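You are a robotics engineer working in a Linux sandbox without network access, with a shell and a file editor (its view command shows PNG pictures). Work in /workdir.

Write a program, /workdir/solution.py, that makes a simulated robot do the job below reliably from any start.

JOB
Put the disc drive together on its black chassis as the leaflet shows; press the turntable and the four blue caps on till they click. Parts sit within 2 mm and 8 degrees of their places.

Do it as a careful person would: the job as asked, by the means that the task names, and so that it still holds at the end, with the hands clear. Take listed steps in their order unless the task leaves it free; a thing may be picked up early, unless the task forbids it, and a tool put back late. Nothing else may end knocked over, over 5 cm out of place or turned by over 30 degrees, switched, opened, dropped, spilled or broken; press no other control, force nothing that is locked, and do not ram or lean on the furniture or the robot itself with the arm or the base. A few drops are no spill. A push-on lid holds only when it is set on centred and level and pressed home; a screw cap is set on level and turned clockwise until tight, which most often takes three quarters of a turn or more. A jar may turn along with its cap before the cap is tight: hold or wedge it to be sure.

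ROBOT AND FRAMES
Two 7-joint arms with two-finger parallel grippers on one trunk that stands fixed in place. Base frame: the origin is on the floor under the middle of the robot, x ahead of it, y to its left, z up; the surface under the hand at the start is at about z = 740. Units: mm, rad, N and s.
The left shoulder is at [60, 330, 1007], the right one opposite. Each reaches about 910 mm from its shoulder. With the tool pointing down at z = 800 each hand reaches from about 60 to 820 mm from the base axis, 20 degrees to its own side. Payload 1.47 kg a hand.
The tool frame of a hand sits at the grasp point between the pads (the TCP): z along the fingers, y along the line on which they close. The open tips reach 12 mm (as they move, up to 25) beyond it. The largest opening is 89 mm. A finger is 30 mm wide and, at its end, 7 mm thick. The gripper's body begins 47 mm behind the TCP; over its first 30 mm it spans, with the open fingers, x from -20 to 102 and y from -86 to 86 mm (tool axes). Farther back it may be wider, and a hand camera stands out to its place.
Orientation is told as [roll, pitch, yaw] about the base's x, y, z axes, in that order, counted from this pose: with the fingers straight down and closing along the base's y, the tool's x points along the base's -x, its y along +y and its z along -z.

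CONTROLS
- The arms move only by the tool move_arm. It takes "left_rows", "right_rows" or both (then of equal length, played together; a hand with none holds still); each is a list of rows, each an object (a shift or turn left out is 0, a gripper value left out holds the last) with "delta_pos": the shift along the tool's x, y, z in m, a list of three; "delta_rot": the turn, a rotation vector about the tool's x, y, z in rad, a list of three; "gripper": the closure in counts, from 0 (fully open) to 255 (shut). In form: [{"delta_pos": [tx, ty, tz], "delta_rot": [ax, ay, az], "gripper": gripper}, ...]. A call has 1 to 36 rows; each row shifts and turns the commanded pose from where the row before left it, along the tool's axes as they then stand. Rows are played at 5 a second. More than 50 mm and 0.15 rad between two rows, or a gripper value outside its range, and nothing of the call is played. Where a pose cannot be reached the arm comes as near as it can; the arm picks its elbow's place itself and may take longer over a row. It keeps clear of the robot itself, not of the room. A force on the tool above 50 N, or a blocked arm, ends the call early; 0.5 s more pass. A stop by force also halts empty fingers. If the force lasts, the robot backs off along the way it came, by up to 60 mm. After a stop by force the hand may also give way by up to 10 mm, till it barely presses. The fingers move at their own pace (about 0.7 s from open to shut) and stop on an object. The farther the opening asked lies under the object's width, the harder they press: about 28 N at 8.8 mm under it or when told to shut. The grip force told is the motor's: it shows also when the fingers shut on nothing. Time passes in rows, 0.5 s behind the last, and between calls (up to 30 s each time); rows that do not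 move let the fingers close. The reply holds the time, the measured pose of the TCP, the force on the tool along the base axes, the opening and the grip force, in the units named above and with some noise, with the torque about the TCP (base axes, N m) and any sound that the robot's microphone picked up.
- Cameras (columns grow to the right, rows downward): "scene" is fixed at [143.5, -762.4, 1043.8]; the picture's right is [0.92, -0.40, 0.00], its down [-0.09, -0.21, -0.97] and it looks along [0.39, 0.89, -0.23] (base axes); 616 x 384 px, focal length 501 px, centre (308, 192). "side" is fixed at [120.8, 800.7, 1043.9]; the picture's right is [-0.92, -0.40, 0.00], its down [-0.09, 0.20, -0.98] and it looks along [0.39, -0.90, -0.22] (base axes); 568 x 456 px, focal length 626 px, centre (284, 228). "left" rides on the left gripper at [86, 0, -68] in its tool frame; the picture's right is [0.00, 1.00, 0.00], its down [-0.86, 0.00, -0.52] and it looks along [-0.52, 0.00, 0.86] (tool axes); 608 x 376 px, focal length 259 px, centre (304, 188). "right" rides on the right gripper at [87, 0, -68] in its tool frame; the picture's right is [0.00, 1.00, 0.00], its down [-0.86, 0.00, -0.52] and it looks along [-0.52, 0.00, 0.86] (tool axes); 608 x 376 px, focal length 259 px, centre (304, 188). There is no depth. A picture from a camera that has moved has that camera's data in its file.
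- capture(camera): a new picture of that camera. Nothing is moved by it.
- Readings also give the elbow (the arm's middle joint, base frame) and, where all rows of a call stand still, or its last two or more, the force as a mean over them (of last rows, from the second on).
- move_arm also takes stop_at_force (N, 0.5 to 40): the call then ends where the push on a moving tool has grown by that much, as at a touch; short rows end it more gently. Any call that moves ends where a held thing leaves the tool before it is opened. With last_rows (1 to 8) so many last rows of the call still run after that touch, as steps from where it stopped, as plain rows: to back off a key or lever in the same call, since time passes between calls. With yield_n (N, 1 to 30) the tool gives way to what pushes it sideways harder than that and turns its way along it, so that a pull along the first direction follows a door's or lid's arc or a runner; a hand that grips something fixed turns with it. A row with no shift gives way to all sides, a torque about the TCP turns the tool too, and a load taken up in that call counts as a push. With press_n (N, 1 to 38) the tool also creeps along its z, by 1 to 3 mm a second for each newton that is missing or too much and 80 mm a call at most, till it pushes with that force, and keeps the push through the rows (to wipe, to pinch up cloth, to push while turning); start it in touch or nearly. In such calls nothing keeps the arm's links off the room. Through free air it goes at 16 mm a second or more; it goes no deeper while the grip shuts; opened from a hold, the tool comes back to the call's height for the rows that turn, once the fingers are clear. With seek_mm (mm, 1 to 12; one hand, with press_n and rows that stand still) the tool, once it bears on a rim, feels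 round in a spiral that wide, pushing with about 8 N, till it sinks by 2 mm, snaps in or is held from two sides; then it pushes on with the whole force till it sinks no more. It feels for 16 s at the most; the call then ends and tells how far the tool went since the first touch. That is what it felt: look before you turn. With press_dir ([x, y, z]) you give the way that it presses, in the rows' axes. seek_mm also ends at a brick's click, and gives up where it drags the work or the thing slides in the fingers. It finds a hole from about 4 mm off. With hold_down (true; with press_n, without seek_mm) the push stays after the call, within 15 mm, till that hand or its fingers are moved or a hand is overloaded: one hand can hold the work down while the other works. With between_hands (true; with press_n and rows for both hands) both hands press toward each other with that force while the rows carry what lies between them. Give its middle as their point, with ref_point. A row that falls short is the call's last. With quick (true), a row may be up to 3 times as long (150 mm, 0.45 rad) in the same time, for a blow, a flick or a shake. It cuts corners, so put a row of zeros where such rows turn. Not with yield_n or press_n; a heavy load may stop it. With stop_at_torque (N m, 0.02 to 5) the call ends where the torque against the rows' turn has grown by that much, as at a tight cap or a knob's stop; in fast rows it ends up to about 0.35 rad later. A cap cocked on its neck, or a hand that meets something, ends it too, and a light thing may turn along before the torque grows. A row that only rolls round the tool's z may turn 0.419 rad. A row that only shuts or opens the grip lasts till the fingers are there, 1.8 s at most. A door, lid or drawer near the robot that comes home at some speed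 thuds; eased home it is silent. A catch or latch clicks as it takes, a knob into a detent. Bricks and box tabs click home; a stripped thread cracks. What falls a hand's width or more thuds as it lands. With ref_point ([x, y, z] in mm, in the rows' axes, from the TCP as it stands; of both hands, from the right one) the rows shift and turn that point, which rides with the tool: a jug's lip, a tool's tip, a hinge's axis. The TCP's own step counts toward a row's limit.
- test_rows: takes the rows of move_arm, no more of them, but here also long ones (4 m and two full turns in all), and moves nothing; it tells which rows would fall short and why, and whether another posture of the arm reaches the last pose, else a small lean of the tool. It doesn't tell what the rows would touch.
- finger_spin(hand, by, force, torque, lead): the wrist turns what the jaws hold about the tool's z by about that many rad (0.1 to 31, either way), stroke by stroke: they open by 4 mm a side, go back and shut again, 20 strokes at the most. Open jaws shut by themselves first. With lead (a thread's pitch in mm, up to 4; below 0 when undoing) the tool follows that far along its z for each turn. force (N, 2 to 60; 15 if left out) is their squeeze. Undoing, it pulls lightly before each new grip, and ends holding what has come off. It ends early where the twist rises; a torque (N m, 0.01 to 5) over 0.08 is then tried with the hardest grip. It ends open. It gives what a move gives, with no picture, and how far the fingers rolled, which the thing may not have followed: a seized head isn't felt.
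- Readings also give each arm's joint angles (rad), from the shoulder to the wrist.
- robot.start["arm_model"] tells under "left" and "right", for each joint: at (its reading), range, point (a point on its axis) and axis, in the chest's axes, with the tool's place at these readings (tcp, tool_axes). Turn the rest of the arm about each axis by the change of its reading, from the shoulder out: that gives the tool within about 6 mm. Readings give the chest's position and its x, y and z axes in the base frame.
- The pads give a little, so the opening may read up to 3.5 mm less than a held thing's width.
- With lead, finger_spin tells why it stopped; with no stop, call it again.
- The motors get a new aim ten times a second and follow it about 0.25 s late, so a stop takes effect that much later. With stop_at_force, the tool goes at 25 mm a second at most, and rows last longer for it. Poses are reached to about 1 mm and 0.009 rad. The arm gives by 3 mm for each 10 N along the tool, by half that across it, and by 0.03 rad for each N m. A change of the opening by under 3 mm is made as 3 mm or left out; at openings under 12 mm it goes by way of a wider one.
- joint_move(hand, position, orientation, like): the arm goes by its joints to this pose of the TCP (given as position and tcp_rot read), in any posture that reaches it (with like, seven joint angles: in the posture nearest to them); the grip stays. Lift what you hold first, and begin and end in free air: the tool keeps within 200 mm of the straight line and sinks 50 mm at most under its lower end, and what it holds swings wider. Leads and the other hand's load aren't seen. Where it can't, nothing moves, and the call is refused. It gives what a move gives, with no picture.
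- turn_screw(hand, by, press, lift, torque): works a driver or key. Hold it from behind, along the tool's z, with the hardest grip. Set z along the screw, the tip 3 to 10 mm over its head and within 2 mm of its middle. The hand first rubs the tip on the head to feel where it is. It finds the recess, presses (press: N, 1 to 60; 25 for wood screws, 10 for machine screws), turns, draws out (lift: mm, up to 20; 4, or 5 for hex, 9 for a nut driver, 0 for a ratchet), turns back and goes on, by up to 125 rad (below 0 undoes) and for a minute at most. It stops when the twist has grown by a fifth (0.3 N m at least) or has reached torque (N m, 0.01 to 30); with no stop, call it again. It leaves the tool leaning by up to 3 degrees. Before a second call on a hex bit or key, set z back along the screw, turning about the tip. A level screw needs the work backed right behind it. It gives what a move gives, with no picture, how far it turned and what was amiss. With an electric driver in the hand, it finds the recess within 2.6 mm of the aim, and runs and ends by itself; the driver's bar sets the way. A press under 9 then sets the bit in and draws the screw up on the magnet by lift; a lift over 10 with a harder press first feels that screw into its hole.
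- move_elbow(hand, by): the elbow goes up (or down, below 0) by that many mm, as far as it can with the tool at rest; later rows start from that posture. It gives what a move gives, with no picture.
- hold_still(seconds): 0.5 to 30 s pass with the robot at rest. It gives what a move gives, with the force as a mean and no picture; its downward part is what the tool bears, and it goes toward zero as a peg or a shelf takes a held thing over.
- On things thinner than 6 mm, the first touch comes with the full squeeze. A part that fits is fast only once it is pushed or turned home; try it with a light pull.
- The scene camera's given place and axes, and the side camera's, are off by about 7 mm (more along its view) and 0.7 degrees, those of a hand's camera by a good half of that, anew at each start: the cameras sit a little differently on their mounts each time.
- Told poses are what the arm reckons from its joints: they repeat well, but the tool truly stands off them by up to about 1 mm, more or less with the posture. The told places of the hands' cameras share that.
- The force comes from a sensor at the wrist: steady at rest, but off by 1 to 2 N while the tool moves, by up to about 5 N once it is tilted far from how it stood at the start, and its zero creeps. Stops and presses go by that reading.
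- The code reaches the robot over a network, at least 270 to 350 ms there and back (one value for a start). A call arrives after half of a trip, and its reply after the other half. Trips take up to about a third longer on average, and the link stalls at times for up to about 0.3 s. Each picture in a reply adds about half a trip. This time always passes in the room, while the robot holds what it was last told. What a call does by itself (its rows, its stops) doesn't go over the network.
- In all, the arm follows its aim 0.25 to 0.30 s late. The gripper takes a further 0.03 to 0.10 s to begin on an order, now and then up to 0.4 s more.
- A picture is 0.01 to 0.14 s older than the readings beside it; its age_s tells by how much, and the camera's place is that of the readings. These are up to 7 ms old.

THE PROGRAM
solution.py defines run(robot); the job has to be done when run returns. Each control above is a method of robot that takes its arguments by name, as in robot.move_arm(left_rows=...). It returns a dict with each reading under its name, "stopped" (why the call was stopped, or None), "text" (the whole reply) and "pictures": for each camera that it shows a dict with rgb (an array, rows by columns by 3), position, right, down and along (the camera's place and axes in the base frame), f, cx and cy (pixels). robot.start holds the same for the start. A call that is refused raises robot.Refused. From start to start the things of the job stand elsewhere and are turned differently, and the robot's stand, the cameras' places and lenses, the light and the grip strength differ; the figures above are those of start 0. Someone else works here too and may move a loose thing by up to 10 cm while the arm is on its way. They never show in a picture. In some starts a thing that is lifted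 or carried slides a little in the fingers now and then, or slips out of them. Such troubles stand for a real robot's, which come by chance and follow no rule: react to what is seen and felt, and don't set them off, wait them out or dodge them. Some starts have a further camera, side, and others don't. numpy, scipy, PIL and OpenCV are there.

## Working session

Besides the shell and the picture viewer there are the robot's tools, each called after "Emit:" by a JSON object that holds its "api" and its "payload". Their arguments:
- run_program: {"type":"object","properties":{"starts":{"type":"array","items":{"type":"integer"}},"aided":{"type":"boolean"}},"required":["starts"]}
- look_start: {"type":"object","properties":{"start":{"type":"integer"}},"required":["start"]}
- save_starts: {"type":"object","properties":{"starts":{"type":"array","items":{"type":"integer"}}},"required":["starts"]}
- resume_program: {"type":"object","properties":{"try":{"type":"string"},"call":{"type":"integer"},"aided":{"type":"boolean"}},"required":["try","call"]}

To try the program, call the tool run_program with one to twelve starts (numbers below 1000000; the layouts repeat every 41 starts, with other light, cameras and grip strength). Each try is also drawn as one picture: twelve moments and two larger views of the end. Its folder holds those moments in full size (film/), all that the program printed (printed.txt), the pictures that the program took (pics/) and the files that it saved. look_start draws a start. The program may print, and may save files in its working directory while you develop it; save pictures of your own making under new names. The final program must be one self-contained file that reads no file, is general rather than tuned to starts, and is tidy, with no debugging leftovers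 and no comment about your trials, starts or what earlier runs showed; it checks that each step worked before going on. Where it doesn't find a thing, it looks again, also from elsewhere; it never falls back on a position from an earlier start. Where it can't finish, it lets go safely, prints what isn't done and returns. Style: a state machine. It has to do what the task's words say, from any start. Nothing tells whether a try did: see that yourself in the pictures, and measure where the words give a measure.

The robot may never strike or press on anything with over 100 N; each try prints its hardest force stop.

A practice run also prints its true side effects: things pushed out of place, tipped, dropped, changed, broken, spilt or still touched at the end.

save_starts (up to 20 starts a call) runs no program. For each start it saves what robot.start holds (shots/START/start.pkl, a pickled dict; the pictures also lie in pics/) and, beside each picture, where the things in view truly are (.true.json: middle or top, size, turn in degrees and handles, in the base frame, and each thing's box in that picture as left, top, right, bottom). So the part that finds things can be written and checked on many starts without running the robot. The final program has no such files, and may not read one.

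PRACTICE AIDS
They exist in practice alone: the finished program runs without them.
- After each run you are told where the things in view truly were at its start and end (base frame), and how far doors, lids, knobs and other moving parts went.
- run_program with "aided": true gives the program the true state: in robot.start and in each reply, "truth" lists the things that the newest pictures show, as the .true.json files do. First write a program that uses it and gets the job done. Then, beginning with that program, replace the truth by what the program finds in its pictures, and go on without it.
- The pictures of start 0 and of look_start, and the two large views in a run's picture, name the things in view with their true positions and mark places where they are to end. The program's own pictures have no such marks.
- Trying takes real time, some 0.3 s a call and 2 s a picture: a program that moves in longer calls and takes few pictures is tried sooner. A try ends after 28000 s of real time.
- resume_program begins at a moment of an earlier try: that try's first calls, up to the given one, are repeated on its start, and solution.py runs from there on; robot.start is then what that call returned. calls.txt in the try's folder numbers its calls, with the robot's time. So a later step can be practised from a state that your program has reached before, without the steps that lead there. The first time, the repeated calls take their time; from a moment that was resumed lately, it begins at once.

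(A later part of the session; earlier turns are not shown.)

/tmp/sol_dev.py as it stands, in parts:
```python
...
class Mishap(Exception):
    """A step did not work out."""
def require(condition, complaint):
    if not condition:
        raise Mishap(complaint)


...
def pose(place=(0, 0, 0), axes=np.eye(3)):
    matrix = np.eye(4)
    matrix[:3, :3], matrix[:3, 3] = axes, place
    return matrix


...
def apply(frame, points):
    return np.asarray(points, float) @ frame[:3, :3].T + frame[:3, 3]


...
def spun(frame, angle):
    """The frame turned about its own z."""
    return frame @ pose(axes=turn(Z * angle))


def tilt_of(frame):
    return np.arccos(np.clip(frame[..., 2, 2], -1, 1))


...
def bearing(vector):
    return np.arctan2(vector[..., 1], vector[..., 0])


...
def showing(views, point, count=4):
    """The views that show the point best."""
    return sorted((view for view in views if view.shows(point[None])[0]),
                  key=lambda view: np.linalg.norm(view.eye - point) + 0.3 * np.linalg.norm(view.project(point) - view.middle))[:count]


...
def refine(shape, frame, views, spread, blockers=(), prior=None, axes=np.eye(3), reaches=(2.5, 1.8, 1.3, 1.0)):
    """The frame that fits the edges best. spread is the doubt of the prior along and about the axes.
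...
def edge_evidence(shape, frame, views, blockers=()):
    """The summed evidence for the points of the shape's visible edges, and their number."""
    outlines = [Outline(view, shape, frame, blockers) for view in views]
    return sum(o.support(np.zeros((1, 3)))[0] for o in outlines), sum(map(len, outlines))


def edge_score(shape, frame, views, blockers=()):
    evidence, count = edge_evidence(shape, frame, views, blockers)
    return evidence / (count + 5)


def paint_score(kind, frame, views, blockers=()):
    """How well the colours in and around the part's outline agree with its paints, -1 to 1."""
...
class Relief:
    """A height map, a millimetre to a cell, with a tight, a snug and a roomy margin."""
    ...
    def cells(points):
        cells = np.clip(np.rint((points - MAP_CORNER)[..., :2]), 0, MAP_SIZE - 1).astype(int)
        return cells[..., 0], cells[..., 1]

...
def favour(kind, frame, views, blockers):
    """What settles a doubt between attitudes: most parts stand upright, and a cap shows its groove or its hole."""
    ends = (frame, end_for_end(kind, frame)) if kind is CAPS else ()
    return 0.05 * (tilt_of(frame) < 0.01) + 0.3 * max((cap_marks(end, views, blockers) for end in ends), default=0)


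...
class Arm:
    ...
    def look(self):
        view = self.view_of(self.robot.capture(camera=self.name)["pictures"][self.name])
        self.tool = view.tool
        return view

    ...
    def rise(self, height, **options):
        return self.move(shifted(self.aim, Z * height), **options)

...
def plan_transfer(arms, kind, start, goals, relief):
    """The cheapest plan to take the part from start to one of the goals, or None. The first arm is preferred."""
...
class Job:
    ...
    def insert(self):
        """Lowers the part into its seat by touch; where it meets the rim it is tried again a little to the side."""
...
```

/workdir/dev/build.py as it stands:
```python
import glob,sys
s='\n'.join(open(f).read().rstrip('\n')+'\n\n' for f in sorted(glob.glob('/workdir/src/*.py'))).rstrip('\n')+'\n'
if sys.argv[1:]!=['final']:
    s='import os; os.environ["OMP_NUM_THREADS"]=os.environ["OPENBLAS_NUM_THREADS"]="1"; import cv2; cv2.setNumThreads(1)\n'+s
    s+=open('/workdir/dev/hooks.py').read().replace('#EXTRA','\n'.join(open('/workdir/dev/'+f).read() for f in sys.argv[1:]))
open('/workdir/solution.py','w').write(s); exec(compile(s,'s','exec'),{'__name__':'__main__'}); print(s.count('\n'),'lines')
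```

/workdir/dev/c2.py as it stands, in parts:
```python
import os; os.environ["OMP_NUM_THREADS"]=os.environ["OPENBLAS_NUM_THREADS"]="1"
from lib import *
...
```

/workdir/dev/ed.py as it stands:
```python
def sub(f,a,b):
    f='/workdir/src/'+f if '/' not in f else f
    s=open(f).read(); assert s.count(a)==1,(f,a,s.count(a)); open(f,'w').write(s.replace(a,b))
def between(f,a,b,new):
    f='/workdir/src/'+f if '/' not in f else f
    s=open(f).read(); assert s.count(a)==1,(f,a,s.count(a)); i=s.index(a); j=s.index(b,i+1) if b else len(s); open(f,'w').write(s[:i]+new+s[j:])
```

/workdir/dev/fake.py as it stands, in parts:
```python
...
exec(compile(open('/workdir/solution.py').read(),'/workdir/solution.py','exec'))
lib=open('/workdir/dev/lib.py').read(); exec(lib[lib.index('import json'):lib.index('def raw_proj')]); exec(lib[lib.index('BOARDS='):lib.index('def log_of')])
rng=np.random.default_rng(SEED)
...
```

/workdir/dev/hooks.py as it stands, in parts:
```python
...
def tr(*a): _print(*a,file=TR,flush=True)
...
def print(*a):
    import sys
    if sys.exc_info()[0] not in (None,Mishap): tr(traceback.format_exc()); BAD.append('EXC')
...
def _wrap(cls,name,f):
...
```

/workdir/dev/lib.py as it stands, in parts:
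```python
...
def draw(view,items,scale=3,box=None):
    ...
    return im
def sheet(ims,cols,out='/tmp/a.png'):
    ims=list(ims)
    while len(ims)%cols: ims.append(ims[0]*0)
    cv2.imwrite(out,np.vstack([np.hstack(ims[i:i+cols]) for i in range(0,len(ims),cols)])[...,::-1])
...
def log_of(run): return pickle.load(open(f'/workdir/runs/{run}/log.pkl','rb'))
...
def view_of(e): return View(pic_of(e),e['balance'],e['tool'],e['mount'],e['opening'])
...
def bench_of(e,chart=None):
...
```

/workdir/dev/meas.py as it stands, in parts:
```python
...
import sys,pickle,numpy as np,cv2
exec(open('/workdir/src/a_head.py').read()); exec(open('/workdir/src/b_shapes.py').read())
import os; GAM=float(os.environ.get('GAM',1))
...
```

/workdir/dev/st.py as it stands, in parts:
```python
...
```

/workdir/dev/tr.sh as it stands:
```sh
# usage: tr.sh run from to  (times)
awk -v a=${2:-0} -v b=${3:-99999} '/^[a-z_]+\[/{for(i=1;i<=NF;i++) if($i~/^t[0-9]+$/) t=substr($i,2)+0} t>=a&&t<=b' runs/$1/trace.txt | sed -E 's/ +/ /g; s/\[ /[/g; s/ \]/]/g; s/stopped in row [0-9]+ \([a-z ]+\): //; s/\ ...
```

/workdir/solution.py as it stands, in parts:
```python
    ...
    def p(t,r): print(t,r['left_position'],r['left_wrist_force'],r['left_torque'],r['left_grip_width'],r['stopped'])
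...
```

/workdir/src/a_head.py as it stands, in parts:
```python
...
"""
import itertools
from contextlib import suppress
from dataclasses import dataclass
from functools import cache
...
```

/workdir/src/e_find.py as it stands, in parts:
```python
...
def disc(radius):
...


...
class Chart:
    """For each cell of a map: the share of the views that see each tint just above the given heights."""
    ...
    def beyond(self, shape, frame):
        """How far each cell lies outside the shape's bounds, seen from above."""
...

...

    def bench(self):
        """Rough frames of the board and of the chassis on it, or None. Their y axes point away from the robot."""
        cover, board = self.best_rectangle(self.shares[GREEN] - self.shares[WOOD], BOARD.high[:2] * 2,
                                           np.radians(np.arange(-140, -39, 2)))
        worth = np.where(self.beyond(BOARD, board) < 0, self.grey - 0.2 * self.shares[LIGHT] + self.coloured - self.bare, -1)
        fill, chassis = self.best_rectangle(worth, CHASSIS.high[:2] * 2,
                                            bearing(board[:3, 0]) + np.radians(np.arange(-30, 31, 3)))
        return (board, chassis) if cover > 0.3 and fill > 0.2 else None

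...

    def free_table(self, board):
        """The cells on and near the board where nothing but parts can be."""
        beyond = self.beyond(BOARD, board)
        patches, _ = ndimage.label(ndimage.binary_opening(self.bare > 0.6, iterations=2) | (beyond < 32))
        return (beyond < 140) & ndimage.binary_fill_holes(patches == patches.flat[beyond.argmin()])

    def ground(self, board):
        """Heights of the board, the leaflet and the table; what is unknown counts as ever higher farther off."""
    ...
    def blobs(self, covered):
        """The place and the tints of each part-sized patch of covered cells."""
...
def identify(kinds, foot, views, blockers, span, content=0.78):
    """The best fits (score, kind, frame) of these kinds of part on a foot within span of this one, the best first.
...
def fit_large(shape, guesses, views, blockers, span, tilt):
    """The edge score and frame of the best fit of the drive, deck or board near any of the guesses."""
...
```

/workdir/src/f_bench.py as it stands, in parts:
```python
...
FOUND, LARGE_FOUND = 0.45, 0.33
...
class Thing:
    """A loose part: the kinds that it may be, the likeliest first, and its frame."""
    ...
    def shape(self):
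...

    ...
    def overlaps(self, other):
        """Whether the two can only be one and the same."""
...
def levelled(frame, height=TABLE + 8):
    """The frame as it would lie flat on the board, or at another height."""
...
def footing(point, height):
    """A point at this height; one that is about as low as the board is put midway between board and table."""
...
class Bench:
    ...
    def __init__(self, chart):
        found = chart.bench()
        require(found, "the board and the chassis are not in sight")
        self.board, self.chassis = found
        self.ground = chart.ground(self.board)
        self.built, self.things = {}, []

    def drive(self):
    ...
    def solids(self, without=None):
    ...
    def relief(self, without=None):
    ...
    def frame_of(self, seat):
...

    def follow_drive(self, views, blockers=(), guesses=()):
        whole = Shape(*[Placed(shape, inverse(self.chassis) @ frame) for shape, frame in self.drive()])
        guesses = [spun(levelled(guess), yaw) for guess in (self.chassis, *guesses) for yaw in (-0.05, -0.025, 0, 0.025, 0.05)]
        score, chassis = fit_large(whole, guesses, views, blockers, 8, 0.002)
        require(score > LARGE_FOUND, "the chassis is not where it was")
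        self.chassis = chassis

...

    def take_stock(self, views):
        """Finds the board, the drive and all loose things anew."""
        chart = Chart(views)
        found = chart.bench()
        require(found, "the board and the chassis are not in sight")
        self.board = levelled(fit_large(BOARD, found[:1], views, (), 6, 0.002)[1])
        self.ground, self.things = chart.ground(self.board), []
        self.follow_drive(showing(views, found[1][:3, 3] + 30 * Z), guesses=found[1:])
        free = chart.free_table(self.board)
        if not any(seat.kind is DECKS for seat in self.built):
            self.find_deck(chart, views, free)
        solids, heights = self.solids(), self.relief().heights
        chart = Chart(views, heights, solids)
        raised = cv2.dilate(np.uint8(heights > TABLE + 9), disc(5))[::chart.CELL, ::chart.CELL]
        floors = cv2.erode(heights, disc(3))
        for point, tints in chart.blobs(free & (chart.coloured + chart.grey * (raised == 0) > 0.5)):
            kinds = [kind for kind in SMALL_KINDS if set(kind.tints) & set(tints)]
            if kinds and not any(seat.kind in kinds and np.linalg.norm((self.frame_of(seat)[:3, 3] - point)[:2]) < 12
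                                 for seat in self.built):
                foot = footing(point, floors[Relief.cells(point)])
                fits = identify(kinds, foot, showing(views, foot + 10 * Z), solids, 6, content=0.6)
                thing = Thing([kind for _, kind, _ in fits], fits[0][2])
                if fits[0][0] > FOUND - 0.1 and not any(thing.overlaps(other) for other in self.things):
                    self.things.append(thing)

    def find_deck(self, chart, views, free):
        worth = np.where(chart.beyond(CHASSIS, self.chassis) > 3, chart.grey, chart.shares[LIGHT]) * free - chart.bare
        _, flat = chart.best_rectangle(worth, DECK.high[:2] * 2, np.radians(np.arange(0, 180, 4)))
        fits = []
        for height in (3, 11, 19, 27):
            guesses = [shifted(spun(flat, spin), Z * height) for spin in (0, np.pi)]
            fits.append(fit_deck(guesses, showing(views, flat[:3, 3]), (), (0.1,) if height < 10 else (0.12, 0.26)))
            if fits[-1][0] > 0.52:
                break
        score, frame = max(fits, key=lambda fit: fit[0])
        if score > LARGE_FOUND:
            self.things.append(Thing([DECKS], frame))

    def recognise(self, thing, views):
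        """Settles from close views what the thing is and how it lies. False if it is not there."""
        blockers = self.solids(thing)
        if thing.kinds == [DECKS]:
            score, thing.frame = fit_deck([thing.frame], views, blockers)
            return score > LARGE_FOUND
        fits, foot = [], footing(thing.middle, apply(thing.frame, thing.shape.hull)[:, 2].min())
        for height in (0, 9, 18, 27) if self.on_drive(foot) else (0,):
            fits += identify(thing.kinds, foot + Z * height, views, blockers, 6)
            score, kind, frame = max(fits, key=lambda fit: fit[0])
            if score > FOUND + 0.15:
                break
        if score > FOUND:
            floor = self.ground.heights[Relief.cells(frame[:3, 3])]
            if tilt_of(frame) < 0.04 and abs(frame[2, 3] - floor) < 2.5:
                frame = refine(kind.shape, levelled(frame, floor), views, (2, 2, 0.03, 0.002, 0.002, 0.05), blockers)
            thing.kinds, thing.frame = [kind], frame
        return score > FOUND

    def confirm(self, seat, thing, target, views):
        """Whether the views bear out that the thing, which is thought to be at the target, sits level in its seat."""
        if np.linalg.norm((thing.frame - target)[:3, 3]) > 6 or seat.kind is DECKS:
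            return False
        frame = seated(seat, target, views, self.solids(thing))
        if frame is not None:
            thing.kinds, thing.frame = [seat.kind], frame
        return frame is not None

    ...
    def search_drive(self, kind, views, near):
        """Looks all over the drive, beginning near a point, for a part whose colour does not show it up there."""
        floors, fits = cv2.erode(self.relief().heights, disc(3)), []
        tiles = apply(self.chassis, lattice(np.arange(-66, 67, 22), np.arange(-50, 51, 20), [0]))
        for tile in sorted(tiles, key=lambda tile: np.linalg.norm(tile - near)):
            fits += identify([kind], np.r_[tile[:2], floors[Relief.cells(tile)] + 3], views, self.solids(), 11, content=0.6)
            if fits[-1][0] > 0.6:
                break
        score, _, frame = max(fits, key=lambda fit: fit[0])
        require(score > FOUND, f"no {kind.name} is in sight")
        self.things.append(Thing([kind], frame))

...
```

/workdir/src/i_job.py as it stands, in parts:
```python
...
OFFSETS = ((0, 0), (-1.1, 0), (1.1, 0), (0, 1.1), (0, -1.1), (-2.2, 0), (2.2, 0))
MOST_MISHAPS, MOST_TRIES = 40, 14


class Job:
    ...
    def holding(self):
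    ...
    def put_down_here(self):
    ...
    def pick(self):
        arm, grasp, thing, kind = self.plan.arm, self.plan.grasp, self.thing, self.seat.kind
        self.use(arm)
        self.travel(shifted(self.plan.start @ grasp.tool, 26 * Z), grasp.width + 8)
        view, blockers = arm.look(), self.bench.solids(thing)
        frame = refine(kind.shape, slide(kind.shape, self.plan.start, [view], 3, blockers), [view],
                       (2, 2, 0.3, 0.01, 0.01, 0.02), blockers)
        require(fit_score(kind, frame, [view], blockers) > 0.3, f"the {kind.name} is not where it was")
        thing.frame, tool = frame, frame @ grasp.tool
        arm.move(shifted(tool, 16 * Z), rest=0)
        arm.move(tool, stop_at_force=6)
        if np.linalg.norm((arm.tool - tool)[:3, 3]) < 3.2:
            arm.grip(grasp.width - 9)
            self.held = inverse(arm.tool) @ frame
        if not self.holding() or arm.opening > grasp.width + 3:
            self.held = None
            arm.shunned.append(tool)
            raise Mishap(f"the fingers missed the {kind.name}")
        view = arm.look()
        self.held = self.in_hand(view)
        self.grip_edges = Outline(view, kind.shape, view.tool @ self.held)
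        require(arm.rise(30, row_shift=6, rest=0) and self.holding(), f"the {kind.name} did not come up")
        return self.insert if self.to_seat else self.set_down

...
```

```bash
cd /workdir; cat > /tmp/e.py <<'E'
import sys; sys.path.insert(0,'/workdir/dev')
from ed import *
sub('e_find.py','''    def bench(self):
        """Rough frames of the board and of the chassis on it, or None. Their y axes point away from the robot."""''','''    def bench(self, swing=30):
        """Rough frames of the board, whose y points away from the robot, and of the chassis within swing degrees of that."""''')
sub('e_find.py','''np.radians(np.arange(-30, 31, 3)))
        return (board, chassis) if cover > 0.3 and fill > 0.2 else None''','''np.radians(np.arange(-swing, swing + 1, 3)))
        require(cover > 0.3 and fill > 0.2, "the board and the chassis are not in sight")
        return board, chassis''')
sub('e_find.py','''        return (beyond < 140) & ndimage.binary_fill_holes(patches == patches.flat[beyond.argmin()])''','''        table = cv2.morphologyEx(np.uint8(patches == patches.flat[beyond.argmin()]), cv2.MORPH_CLOSE, disc(20))
        return (beyond < 140) & ndimage.binary_fill_holes(table)''')
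sub('f_bench.py','''        found = chart.bench()
        require(found, "the board and the chassis are not in sight")
        self.board, self.chassis = found
''','''        self.board, self.chassis = chart.bench()
''')
between('f_bench.py','''        chart = Chart(views)
        found = chart.bench()''','''        solids, heights = self.solids()''','''        chart, decked = Chart(views), any(seat.kind is DECKS for seat in self.built)
        board, chassis = chart.bench(90 if decked else 30)
        self.board = levelled(fit_large(BOARD, [board], views, (), 6, 0.002)[1])
        self.ground, self.things = chart.ground(self.board), []
        self.follow_drive(showing(views, chassis[:3, 3] + 30 * Z), guesses=[chassis, spun(chassis, np.pi)][:1 + decked])
        free = chart.free_table(self.board)
        if not decked:
            self.find_deck(chart, views, free)
''')
sub('f_bench.py','''    def follow_drive(self''','''    def loose_fits(self, *search, **options):
        """The fits that identify gives, without those that only show a part which is already built in."""
        built = np.array([apply(frame, shape.middle) for shape, frame in self.drive()])
        return [(score, kind, frame) for score, kind, frame in identify(*search, **options)
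                if np.linalg.norm(built - apply(frame, kind.shape.middle), axis=1).min() > 7]

    def follow_drive(self''')
E
python /tmp/e.py; grep -n "identify" src/*
```

```text
src/e_find.py:172:def identify(kinds, foot, views, blockers, span, content=0.78):
src/f_bench.py:77:        """The fits that identify gives, without those that only show a part which is already built in."""
src/f_bench.py:79:        return [(score, kind, frame) for score, kind, frame in identify(*search, **options)
src/f_bench.py:115:                fits = identify(kinds, foot, showing(views, foot + 10 * Z), solids, 6, content=0.6)
src/f_bench.py:141:            fits += identify(thing.kinds, foot + Z * height, views, blockers, 6)
src/f_bench.py:170:            fits += identify([kind], np.r_[tile[:2], floors[Relief.cells(tile)] + 3], views, self.solids(), 11, content=0.6)
```

```bash
cd /workdir; cat > /tmp/e.py <<'E'
import sys; sys.path.insert(0,'/workdir/dev')
from ed import *
between('f_bench.py','''    def loose_fits(self''','''    def follow_drive(self''','''    def built_in(self, kind, frame):
        """Whether a fit only shows a part that already sits in the drive."""
        return any(np.linalg.norm(apply(self.chassis @ offset, seat.kind.shape.middle) - apply(frame, kind.shape.middle)) < 7
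                   for seat, offset in self.built.items() if seat.kind is not DECKS)

''')
between('f_bench.py','''        if score > FOUND:
            floor =''','''    def confirm(self''','''        if score < FOUND or self.built_in(kind, frame):
            return False
        floor = self.ground.heights[Relief.cells(frame[:3, 3])]
        if tilt_of(frame) < 0.04 and abs(frame[2, 3] - floor) < 2.5:
            frame = refine(kind.shape, levelled(frame, floor), views, (2, 2, 0.03, 0.002, 0.002, 0.05), blockers)
        thing.kinds, thing.frame = [kind], frame
        return True

''')
between('f_bench.py','''            fits += identify([kind], np.r_[tile''','''        require(score > FOUND, f"no {kind.name}''','''            foot = np.r_[tile[:2], floors[Relief.cells(tile)] + 3]
            score, _, frame = identify([kind], foot, views, self.solids(), 11, content=0.6)[0]
            fits.append((0 if self.built_in(kind, frame) else score, frame))
            if fits[-1][0] > 0.6:
                break
        score, frame = max(fits, key=lambda fit: fit[0])
''')
sub('i_job.py','''        view, blockers = arm.look(), self.bench.solids(thing)
''','''        view, blockers, unladen = arm.look(), self.bench.solids(thing), arm.force[2]
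''')
sub('i_job.py','''        require(arm.rise(30, row_shift=6, rest=0) and self.holding(), f"the {kind.name} did not come up")
''','''        require(arm.rise(30, row_shift=6, rest=3) and self.holding(), f"the {kind.name} did not come up")
        if kind is not DECKS and unladen - arm.force[2] > TOO_HEAVY:
            self.put_down_here()
            raise Mishap(f"the {kind.name} holds fast to something")
''')
sub('i_job.py','''MOST_MISHAPS, MOST_TRIES = 40, 14
''','''MOST_MISHAPS, MOST_TRIES = 40, 14
TOO_HEAVY = 2.0
''')
sub('/workdir/dev/hooks.py','''#EXTRA''','''def _rise(old,arm,h,**k):
    ok=old(arm,h,**k)
    if k.get('rest')==3: tr('    load',STATE['job'].seat.kind.name,'%.1f'%(STATE['f0']-arm.force[2]))
    return ok
_wrap(Arm,'rise',_rise)
def _travel(old,job,*a,**k): old(job,*a,**k); STATE['f0']=job.arm.force[2]
_wrap(Job,'travel',_travel)
#EXTRA''')
E
python /tmp/e.py; cd dev; cat > c6.py <<'E'
from lib import *
L=log_of('015_start228')
def show(B,E):
    print('chassis',B.chassis[:3,3],np.degrees(bearing(B.chassis[:3,0])),[(t.kinds[0].name,t.middle) for t in B.things])
for a in (157,181,193):
    E=L[a:a+12]; V=[view_of(e) for e in E]; B=bench_of(E[0]); B.take_stock(V); show(B,E)
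    if a==157:
        th=B.things[0]
        class A(Arm):
            def __init__(s,name,e):
                s.name=name; s.side=1 if name=='left' else -1; s.shoulder=np.array([60,330*s.side,1007.]); s.shunned=[]; s.tool=s.aim=e['tool']; s.joints=e['joints']; s.mount=e['mount']; s.opening=60
        arms=[A(n,[e for e in E if e['arm']==n][-1]) for n in ('left','right')]
        seat=SEATS[E[0]['seat']]; p=plan_transfer(arms,CAPS,pose((689,-11,740)),[(B.frame_of(seat),0)],B.relief(th))
        print(p and (p.cost,p.arm.name,p.start@p.grasp.tool))
E=L[169:172]; V=[view_of(e) for e in E]; B=bench_of(E[0])
try: B.search_drive(CAPS,V,np.array([661,38,746])); show(B,E)
except Mishap as m: print(m)
E
time python c6.py
```

```text
chassis [533.42  51.25 747.73] -90.41525506284323 [('cap', array([689.  , -11.85, 746.04])), ('turntable', array([ 432.82, -375.67,  758.41])), ('small gear', array([678.  , 528.33, 751.78]))]
(np.float64(2.0879906187984343), 'right', array([[ -0.97,   0.26,   0.  , 679.34],
       [  0.26,   0.97,   0.  ,  -8.41],
       [  0.  ,   0.  ,  -1.  , 768.45],
       [  0.  ,   0.  ,   0.  ,   1.  ]]))
chassis [411.61  54.41 748.48] -143.80713220829875 [('cap', array([689.19, -11.52, 745.78])), ('large gear', array([ 450.48, -370.64,  752.62])), ('spindle motor', array([ 332.51, -358.1 ,  757.15]))]
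chassis [411.49  54.31 748.21] -143.83840921141518 [('cap', array([689.48, -11.82, 745.56]))]
chassis [533.42  51.25 747.73] -90.41525506284323 [('cap', array([494.38,  68.25, 756.7 ]))]
real	2m48.759s
user	4m40.527s
sys	0m0.485s
```

```bash
cd /workdir/dev; cat > c7.py <<'E'
import os; os.environ["OMP_NUM_THREADS"]=os.environ["OPENBLAS_NUM_THREADS"]="1"
from lib import *
L=log_of('015_start228')
E=L[169:172]; V=[view_of(e) for e in E]; B=bench_of(E[0])
s,k,f=identify([CAPS],np.array([494,68,750.]),V,B.solids(),6)[0]
print(s,apply(f,CAP.middle),np.degrees(tilt_of(f)),edge_score(CAP,f,V,B.solids()),paint_score(CAPS,f,V,B.solids()),favour(CAPS,f,V,B.solids()))
ims=[draw(v,[(CAP,f,B.solids())],4,(300,300)) for v in V]
E=L[157:169]; V=[view_of(e) for e in E]; B=bench_of(E[0]); chart=Chart(V); free=chart.free_table(B.board)
g=lambda a:np.dstack([np.clip(a*255,0,255).astype('u1')]*3)
ims.append(ims[0]*0)
top=np.hstack(ims)
m=np.dstack([free*255,chart.bare*255,(chart.grey+chart.coloured)*120]).astype('u1')[:400,50:750]
m=cv2.resize(m,(1200,686))
cv2.imwrite('/tmp/a.png',np.vstack([top,m])[...,::-1])
E
rm -f /tmp/a.png; python c7.py
```

```text
0.3863887970264141 [496.77  73.22 757.28] 37.206950031972745 0.4682431315120898 -0.6 0.0
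```

View /tmp/a.png

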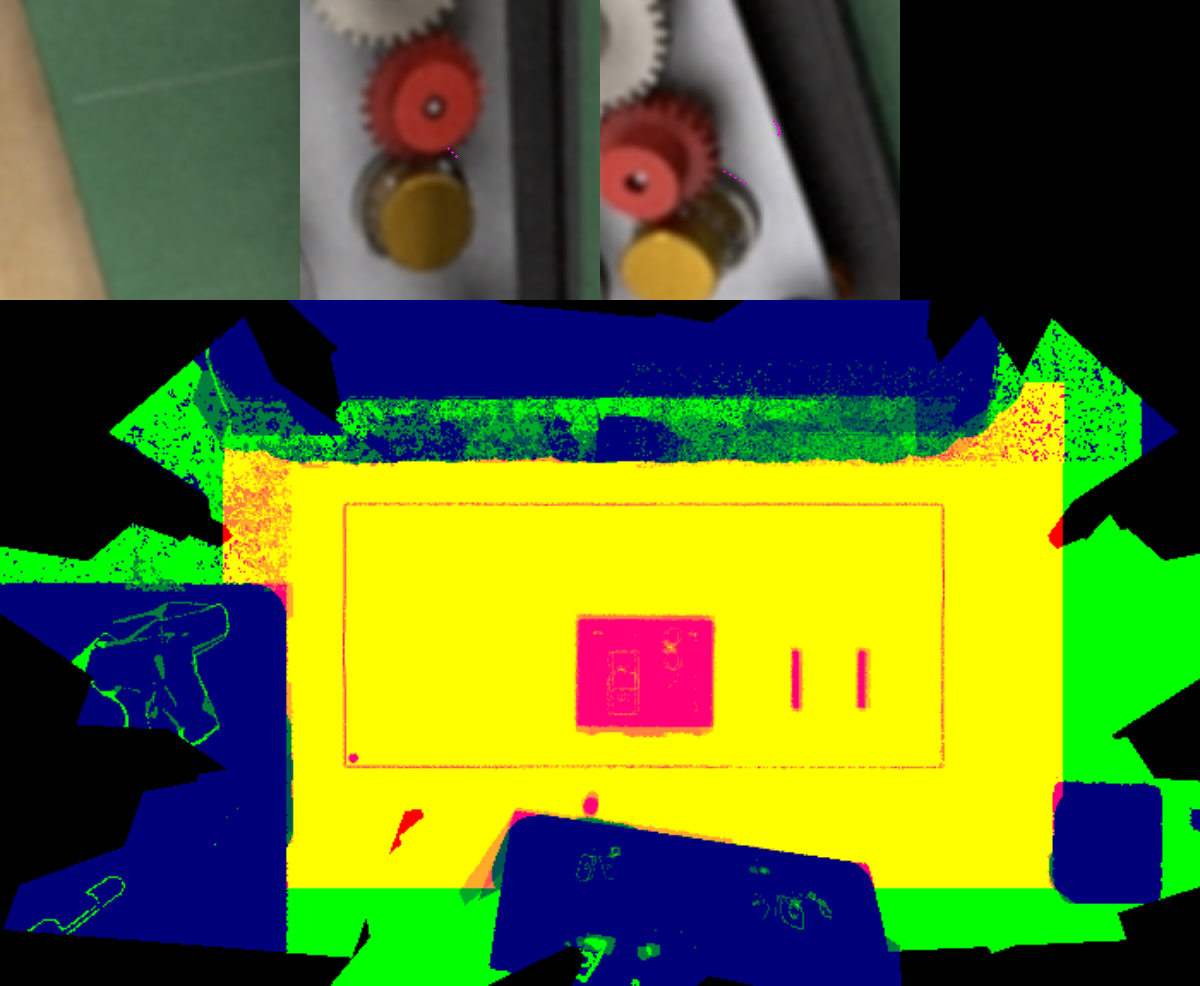

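```bash
cd /workdir; cat > /tmp/e.py <<'E'
import sys; sys.path.insert(0,'/workdir/dev')
from ed import *
sub('a_head.py','''import itertools
''','''import itertools
from collections import Counter
''')
sub('e_find.py','''    def free_table(self, board):
        """The cells on and near the board where nothing but parts can be."""''','''    def free_table(self, board, notch=28):
        """The cells on and near the board where nothing but parts can be; notches this wide in the table's rim count too."""''')
sub('e_find.py','''cv2.MORPH_CLOSE, disc(20))''','''cv2.MORPH_CLOSE, disc(notch // (2 * self.CELL)))''')
between('f_bench.py','''    def take_stock(self''','''    def find_deck(self''','''    def lacking(self):
        """The kinds of part of which fewer are known than are still needed."""
        return Counter(seat.kind for seat in SEATS if seat not in self.built) - Counter(thing.kinds[0] for thing in self.things)

    def take_stock(self, views):
        """Finds the board, the drive and all loose things anew."""
        chart, decked = Chart(views), any(seat.kind is DECKS for seat in self.built)
        board, chassis = chart.bench(90 if decked else 30)
        self.board = levelled(fit_large(BOARD, [board], views, (), 6, 0.002)[1])
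        self.ground, self.things = chart.ground(self.board), []
        self.follow_drive(showing(views, chassis[:3, 3] + 30 * Z), guesses=[chassis, spun(chassis, np.pi)][:1 + decked])
        if not decked:
            self.find_deck(chart, views, chart.free_table(self.board))
        self.find_parts(views, (chart.free_table(self.board), chart.free_table(self.board, notch=88)))

    def find_parts(self, views, regions):
        """Goes through the regions, each wider than the last, as long as a part is lacking."""
        solids, heights = self.solids(), self.relief().heights
        chart, floors = Chart(views, heights, solids), cv2.erode(heights, disc(3))
        raised = cv2.dilate(np.uint8(heights > TABLE + 9), disc(5))[::chart.CELL, ::chart.CELL]
        covered = chart.coloured + chart.grey * (raised == 0) > 0.5
        known = [(seat.kind, self.frame_of(seat)[:3, 3]) for seat in self.built]
        for point, tints in (blob for region in regions if self.lacking() for blob in chart.blobs(region & covered)):
            kinds = [kind for kind in SMALL_KINDS if set(kind.tints) & set(tints)]
            if kinds and not any(kind in kinds and np.linalg.norm((place - point)[:2]) < 12 for kind, place in known):
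                foot = footing(point, floors[Relief.cells(point)])
                fits = identify(kinds, foot, showing(views, foot + 10 * Z), solids, 6, content=0.6)
                thing = Thing([kind for _, kind, _ in fits], fits[0][2])
                if fits[0][0] > FOUND - 0.1 and not any(thing.overlaps(other) for other in self.things):
                    self.things.append(thing)
                    known.append((thing.kinds[0], thing.middle))

''')
sub('f_bench.py','''            fits.append((0 if self.built_in(kind, frame) else score, frame))
''','''            in_sight = edge_evidence(kind.shape, frame, views, self.solids())[1] > 20 * len(views)
            fits.append((score if in_sight and not self.built_in(kind, frame) else 0, frame))
''')
E
python /tmp/e.py; cd dev; sed -i '1i import os; os.environ["OMP_NUM_THREADS"]=os.environ["OPENBLAS_NUM_THREADS"]="1"' c6.py; time python c6.py
```

```text
chassis [533.42  51.25 747.73] -90.41525506284323 [('cap', array([689.  , -11.85, 746.04]))]
(np.float64(2.0879906187984343), 'right', array([[ -0.97,   0.26,   0.  , 679.34],
       [  0.26,   0.97,   0.  ,  -8.41],
       [  0.  ,   0.  ,  -1.  , 768.45],
       [  0.  ,   0.  ,   0.  ,   1.  ]]))
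chassis [411.61  54.41 748.48] -143.80713220829875 [('cap', array([689.19, -11.52, 745.78]))]
chassis [411.49  54.31 748.21] -143.83840921141518 [('cap', array([689.48, -11.82, 745.56]))]
no cap is in sight
real	2m16.875s
user	2m29.872s
sys	0m4.157s
```

```bash
cd /workdir; W=170 bash dev/tr.sh 015_start244 345 470; echo ----; W=170 bash dev/tr.sh 015_start244 1235 1330; echo; python dev/st.py 015
```

```text
pick[deck] t345 #62
 pre 0.83 [-0.3 -0.1 -0.2]
insert[deck] t363 #64
 like 0.55
!! Trying again: the deck slid in the fingers.
recover[deck] t368 #65
set_down[deck] t372 #65
 down left [0.9 -0.5 2.4] stop
examine[deck] t384 #65
 rec deck True [462.9 159 758.2] tilt 0 e0.59 p0.93 TRUE deck d[0.1 -0 -0.2] tilt 0
 plan left SEAT cost 0.1 w4 lean -0 world lean 0 at [0 45 30.7]
pick[deck] t393 #68
 pre 0.07 [-1.3 1.3 0]
!! Trying again: the deck is not where it was.
recover[deck] t398 #69
survey[deck] t404 #69
 stock 11 + 4 chassis [582.4 -1 748.9]
 cpu 28
examine[deck] t452 #81
 rec deck True [460.6 225.2 757.9] tilt 0 e0.59 p0.90 TRUE deck d[-0.6 -0.2 0.1] tilt 0
 plan left SEAT cost 0.1 w4 lean -0 world lean 0 at [0 45 30.7]
----
pick[cap] t1238 #194
 pre 0.63 [-0.5 -0.2 0]
insert[cap] t1250 #196
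 mv r t1253 at [553.7 -63.5 816.1] miss [0.2 -0.1 0.2] F [-0.4 0.4 -0.2] w 4.4 the held thing left the tool; the commanded pose 
!! Trying again: the held thing left the tool; the commanded pose is now the measured one.
recover[cap] t1253 #196
survey[cap] t1258 #196
 elbow l [0.4 -0.5 -0.6 2.3 -0.3 1.3 -1.4] -> [0.2 -0.4 -0.5 2.3 -0.2 1.2 -1.4] tool [-0.8 -0.4 -0.1]
 stock 1 + 14 chassis [586 1.6 749.1]
examine[cap] t1310 #208
 rec cap True [580 -116.4 754.4] tilt 0 e0.60 p0.84 TRUE cap d[-0 -0.6 -0.4] tilt 0
 plan left SEAT cost 0.7 w14 lean -0 world lean 0 at [7 0 28.4]
pick[cap] t1328 #211
 pre 0.64 [0.1 -0 -0]

damper [(1, 27), (2, 20), (3, 1)]
deck [(0, 1), (1, 12)]
spindle motor [(1, 10), (2, 2)]
feed motor [(1, 9), (2, 3)]
sled [(1, 12)]
small gear [(1, 12)]
large gear [(1, 12)]
turntable [(1, 9), (2, 3)]
cap [(0, 4), (1, 44), (2, 3)]
turntable 12 max 32.8 min 18.5 nosnap []
cap 47 max 30.9 min 10.3 nosnap []
Counter({'doubt': 21, 'sits False': 17, 'odd ': 3, 'missed ': 1})
```

```bash
cd /workdir/runs; for r in 015_*; do grep -B1 -A2 -E "sits False|odd |missed " $r/trace.txt | cut -c1-150 | sed "s/^/${r:9} /" ; done | grep -v "^228" | grep -v -- "--$" | head -90
```

```text
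210   stock 9 + 7 chassis [531.7  49.2 748.5]
210     odd ['small gear', 'damper'] [788.1 541.6 747.6] TRUE large gear d[-206.1 -374.6    6.4] tilt 0
210   cpu 18
210 examine[sled] t549 #100
210   confirmed cap [-0.2  0.4  1.4] e0.70 p0.79 TRUE cap d[-0.6 -0.7 -0.4] tilt 0
210   sits False [ 1.5 -1.5 -2.7] tilt 0.0 
210     doubt feed motor
210 press[cap] t850 #145
212   confirmed cap [0.5 0.2 1.6] e0.68 p0.80 TRUE cap d[-0.9 -0.5 -0.6] tilt 0
212   sits False [ 1.5 -1.5 -2.7] tilt 0.0 yaw 0.0
212     doubt sled
212 press[cap] t977 #163
218   stock 5 + 11 chassis [582.4  99.9 748.4]
218     odd ['spindle motor', 'turntable', 'large gear'] [340.9 581.4 756.4] TRUE damper d[ 201.1 -426.4    1.6] tilt 0
218   cpu 12
218 examine[cap] t850 #138
218   confirmed cap [-0.2  0.3  1.5] e0.72 p0.84 TRUE cap d[-0.7 -0.2 -0.1] tilt 0
218   sits False [-1.4  1.5  2.9] tilt 0.0 
218     doubt feed motor
218 press[cap] t912 #147
218   confirmed cap [0.  0.6 1.7] e0.66 p0.81 TRUE cap d[ 0.8  0.2 -0.1] tilt 0
218   sits False [-1.4  0.7 -2.6] tilt 0.0 
218     doubt feed motor
218   sits False [ 1.5 -1.5 -2.7] tilt 0.0 
218     doubt small gear
218   sits False [ 1.5 -1.5 -2.7] tilt 0.0 
218     doubt large gear
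218 press[cap] t998 #159
218   confirmed cap [ 0.3 -0.   1.4] e0.67 p0.80 TRUE cap d[ 0.3  1.  -0.1] tilt 0
218   sits False [ 1.5 -1.5 -2.7] tilt 0.0 yaw 0.0
218     doubt sled
218 press[cap] t1099 #177
219   confirmed cap [-0.1  0.6  1.6] e0.73 p0.88 TRUE cap d[-0.4 -0.1 -0.6] tilt 0
219   sits False [-0.6 -1.2 -2.6] tilt 0.0 
219     doubt feed motor
219 press[cap] t795 #135
222   confirmed cap [-0.4 -0.   1.3] e0.72 p0.81 TRUE cap d[ 1.  -0.2  0. ] tilt 0
222   sits False [ 1.5 -1.5 -2.7] tilt 0.0 
222     doubt feed motor
222 press[cap] t1000 #162
227   confirmed cap [-0.2 -0.1  1.3] e0.71 p0.78 TRUE cap d[-0.2 -0.9 -0.1] tilt 0
227   sits False [ 1.5 -1.5 -2.7] tilt 0.0 
227     doubt feed motor
227 press[cap] t1043 #163
229   confirmed cap [-0.1  0.1  1.3] e0.72 p0.81 TRUE cap d[-0.1 -0.7 -0.2] tilt 0
229   sits False [ 1.5 -1.5 -2.7] tilt 0.0 
229     doubt feed motor
229 press[cap] t998 #163
230   stock 16 + 0 chassis [530.8 -50.5 748.1]
230     odd ['spindle motor', 'turntable', 'large gear'] [287.7  40.6 751.2] TRUE small gear d[35.3 58.4 -5.2] tilt 0
230   cpu 42
230 examine[damper] t90 #20
230   confirmed cap [-0.  -0.2  1.5] e0.70 p0.84 TRUE cap d[ 0.   0.2 -0.1] tilt 0
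230   sits False [ 1.5 -1.5 -2.7] tilt 0.0 
230     doubt feed motor
230   sits False [ 1.5 -1.5 -2.7] tilt 0.0 
230     doubt small gear
230   sits False [ 1.5 -1.5 -2.7] tilt 0.0 
230     doubt large gear
230 press[cap] t931 #151
230   confirmed cap [-0.4  0.   1.3] e0.69 p0.86 TRUE cap d[ 0.5  0.2 -0.3] tilt 0
230   sits False [-0.   1.1 -2.9] tilt 0.0 
230     doubt feed motor
230 press[cap] t1030 #169
```

```bash
cd /workdir; python dev/build.py && timeout 500 python dev/fake.py 19 0 1 | tail -3
```

```text
1783 lines
924:The drive is assembled. real 170 cpu 170
19 clock 924 undone []
```

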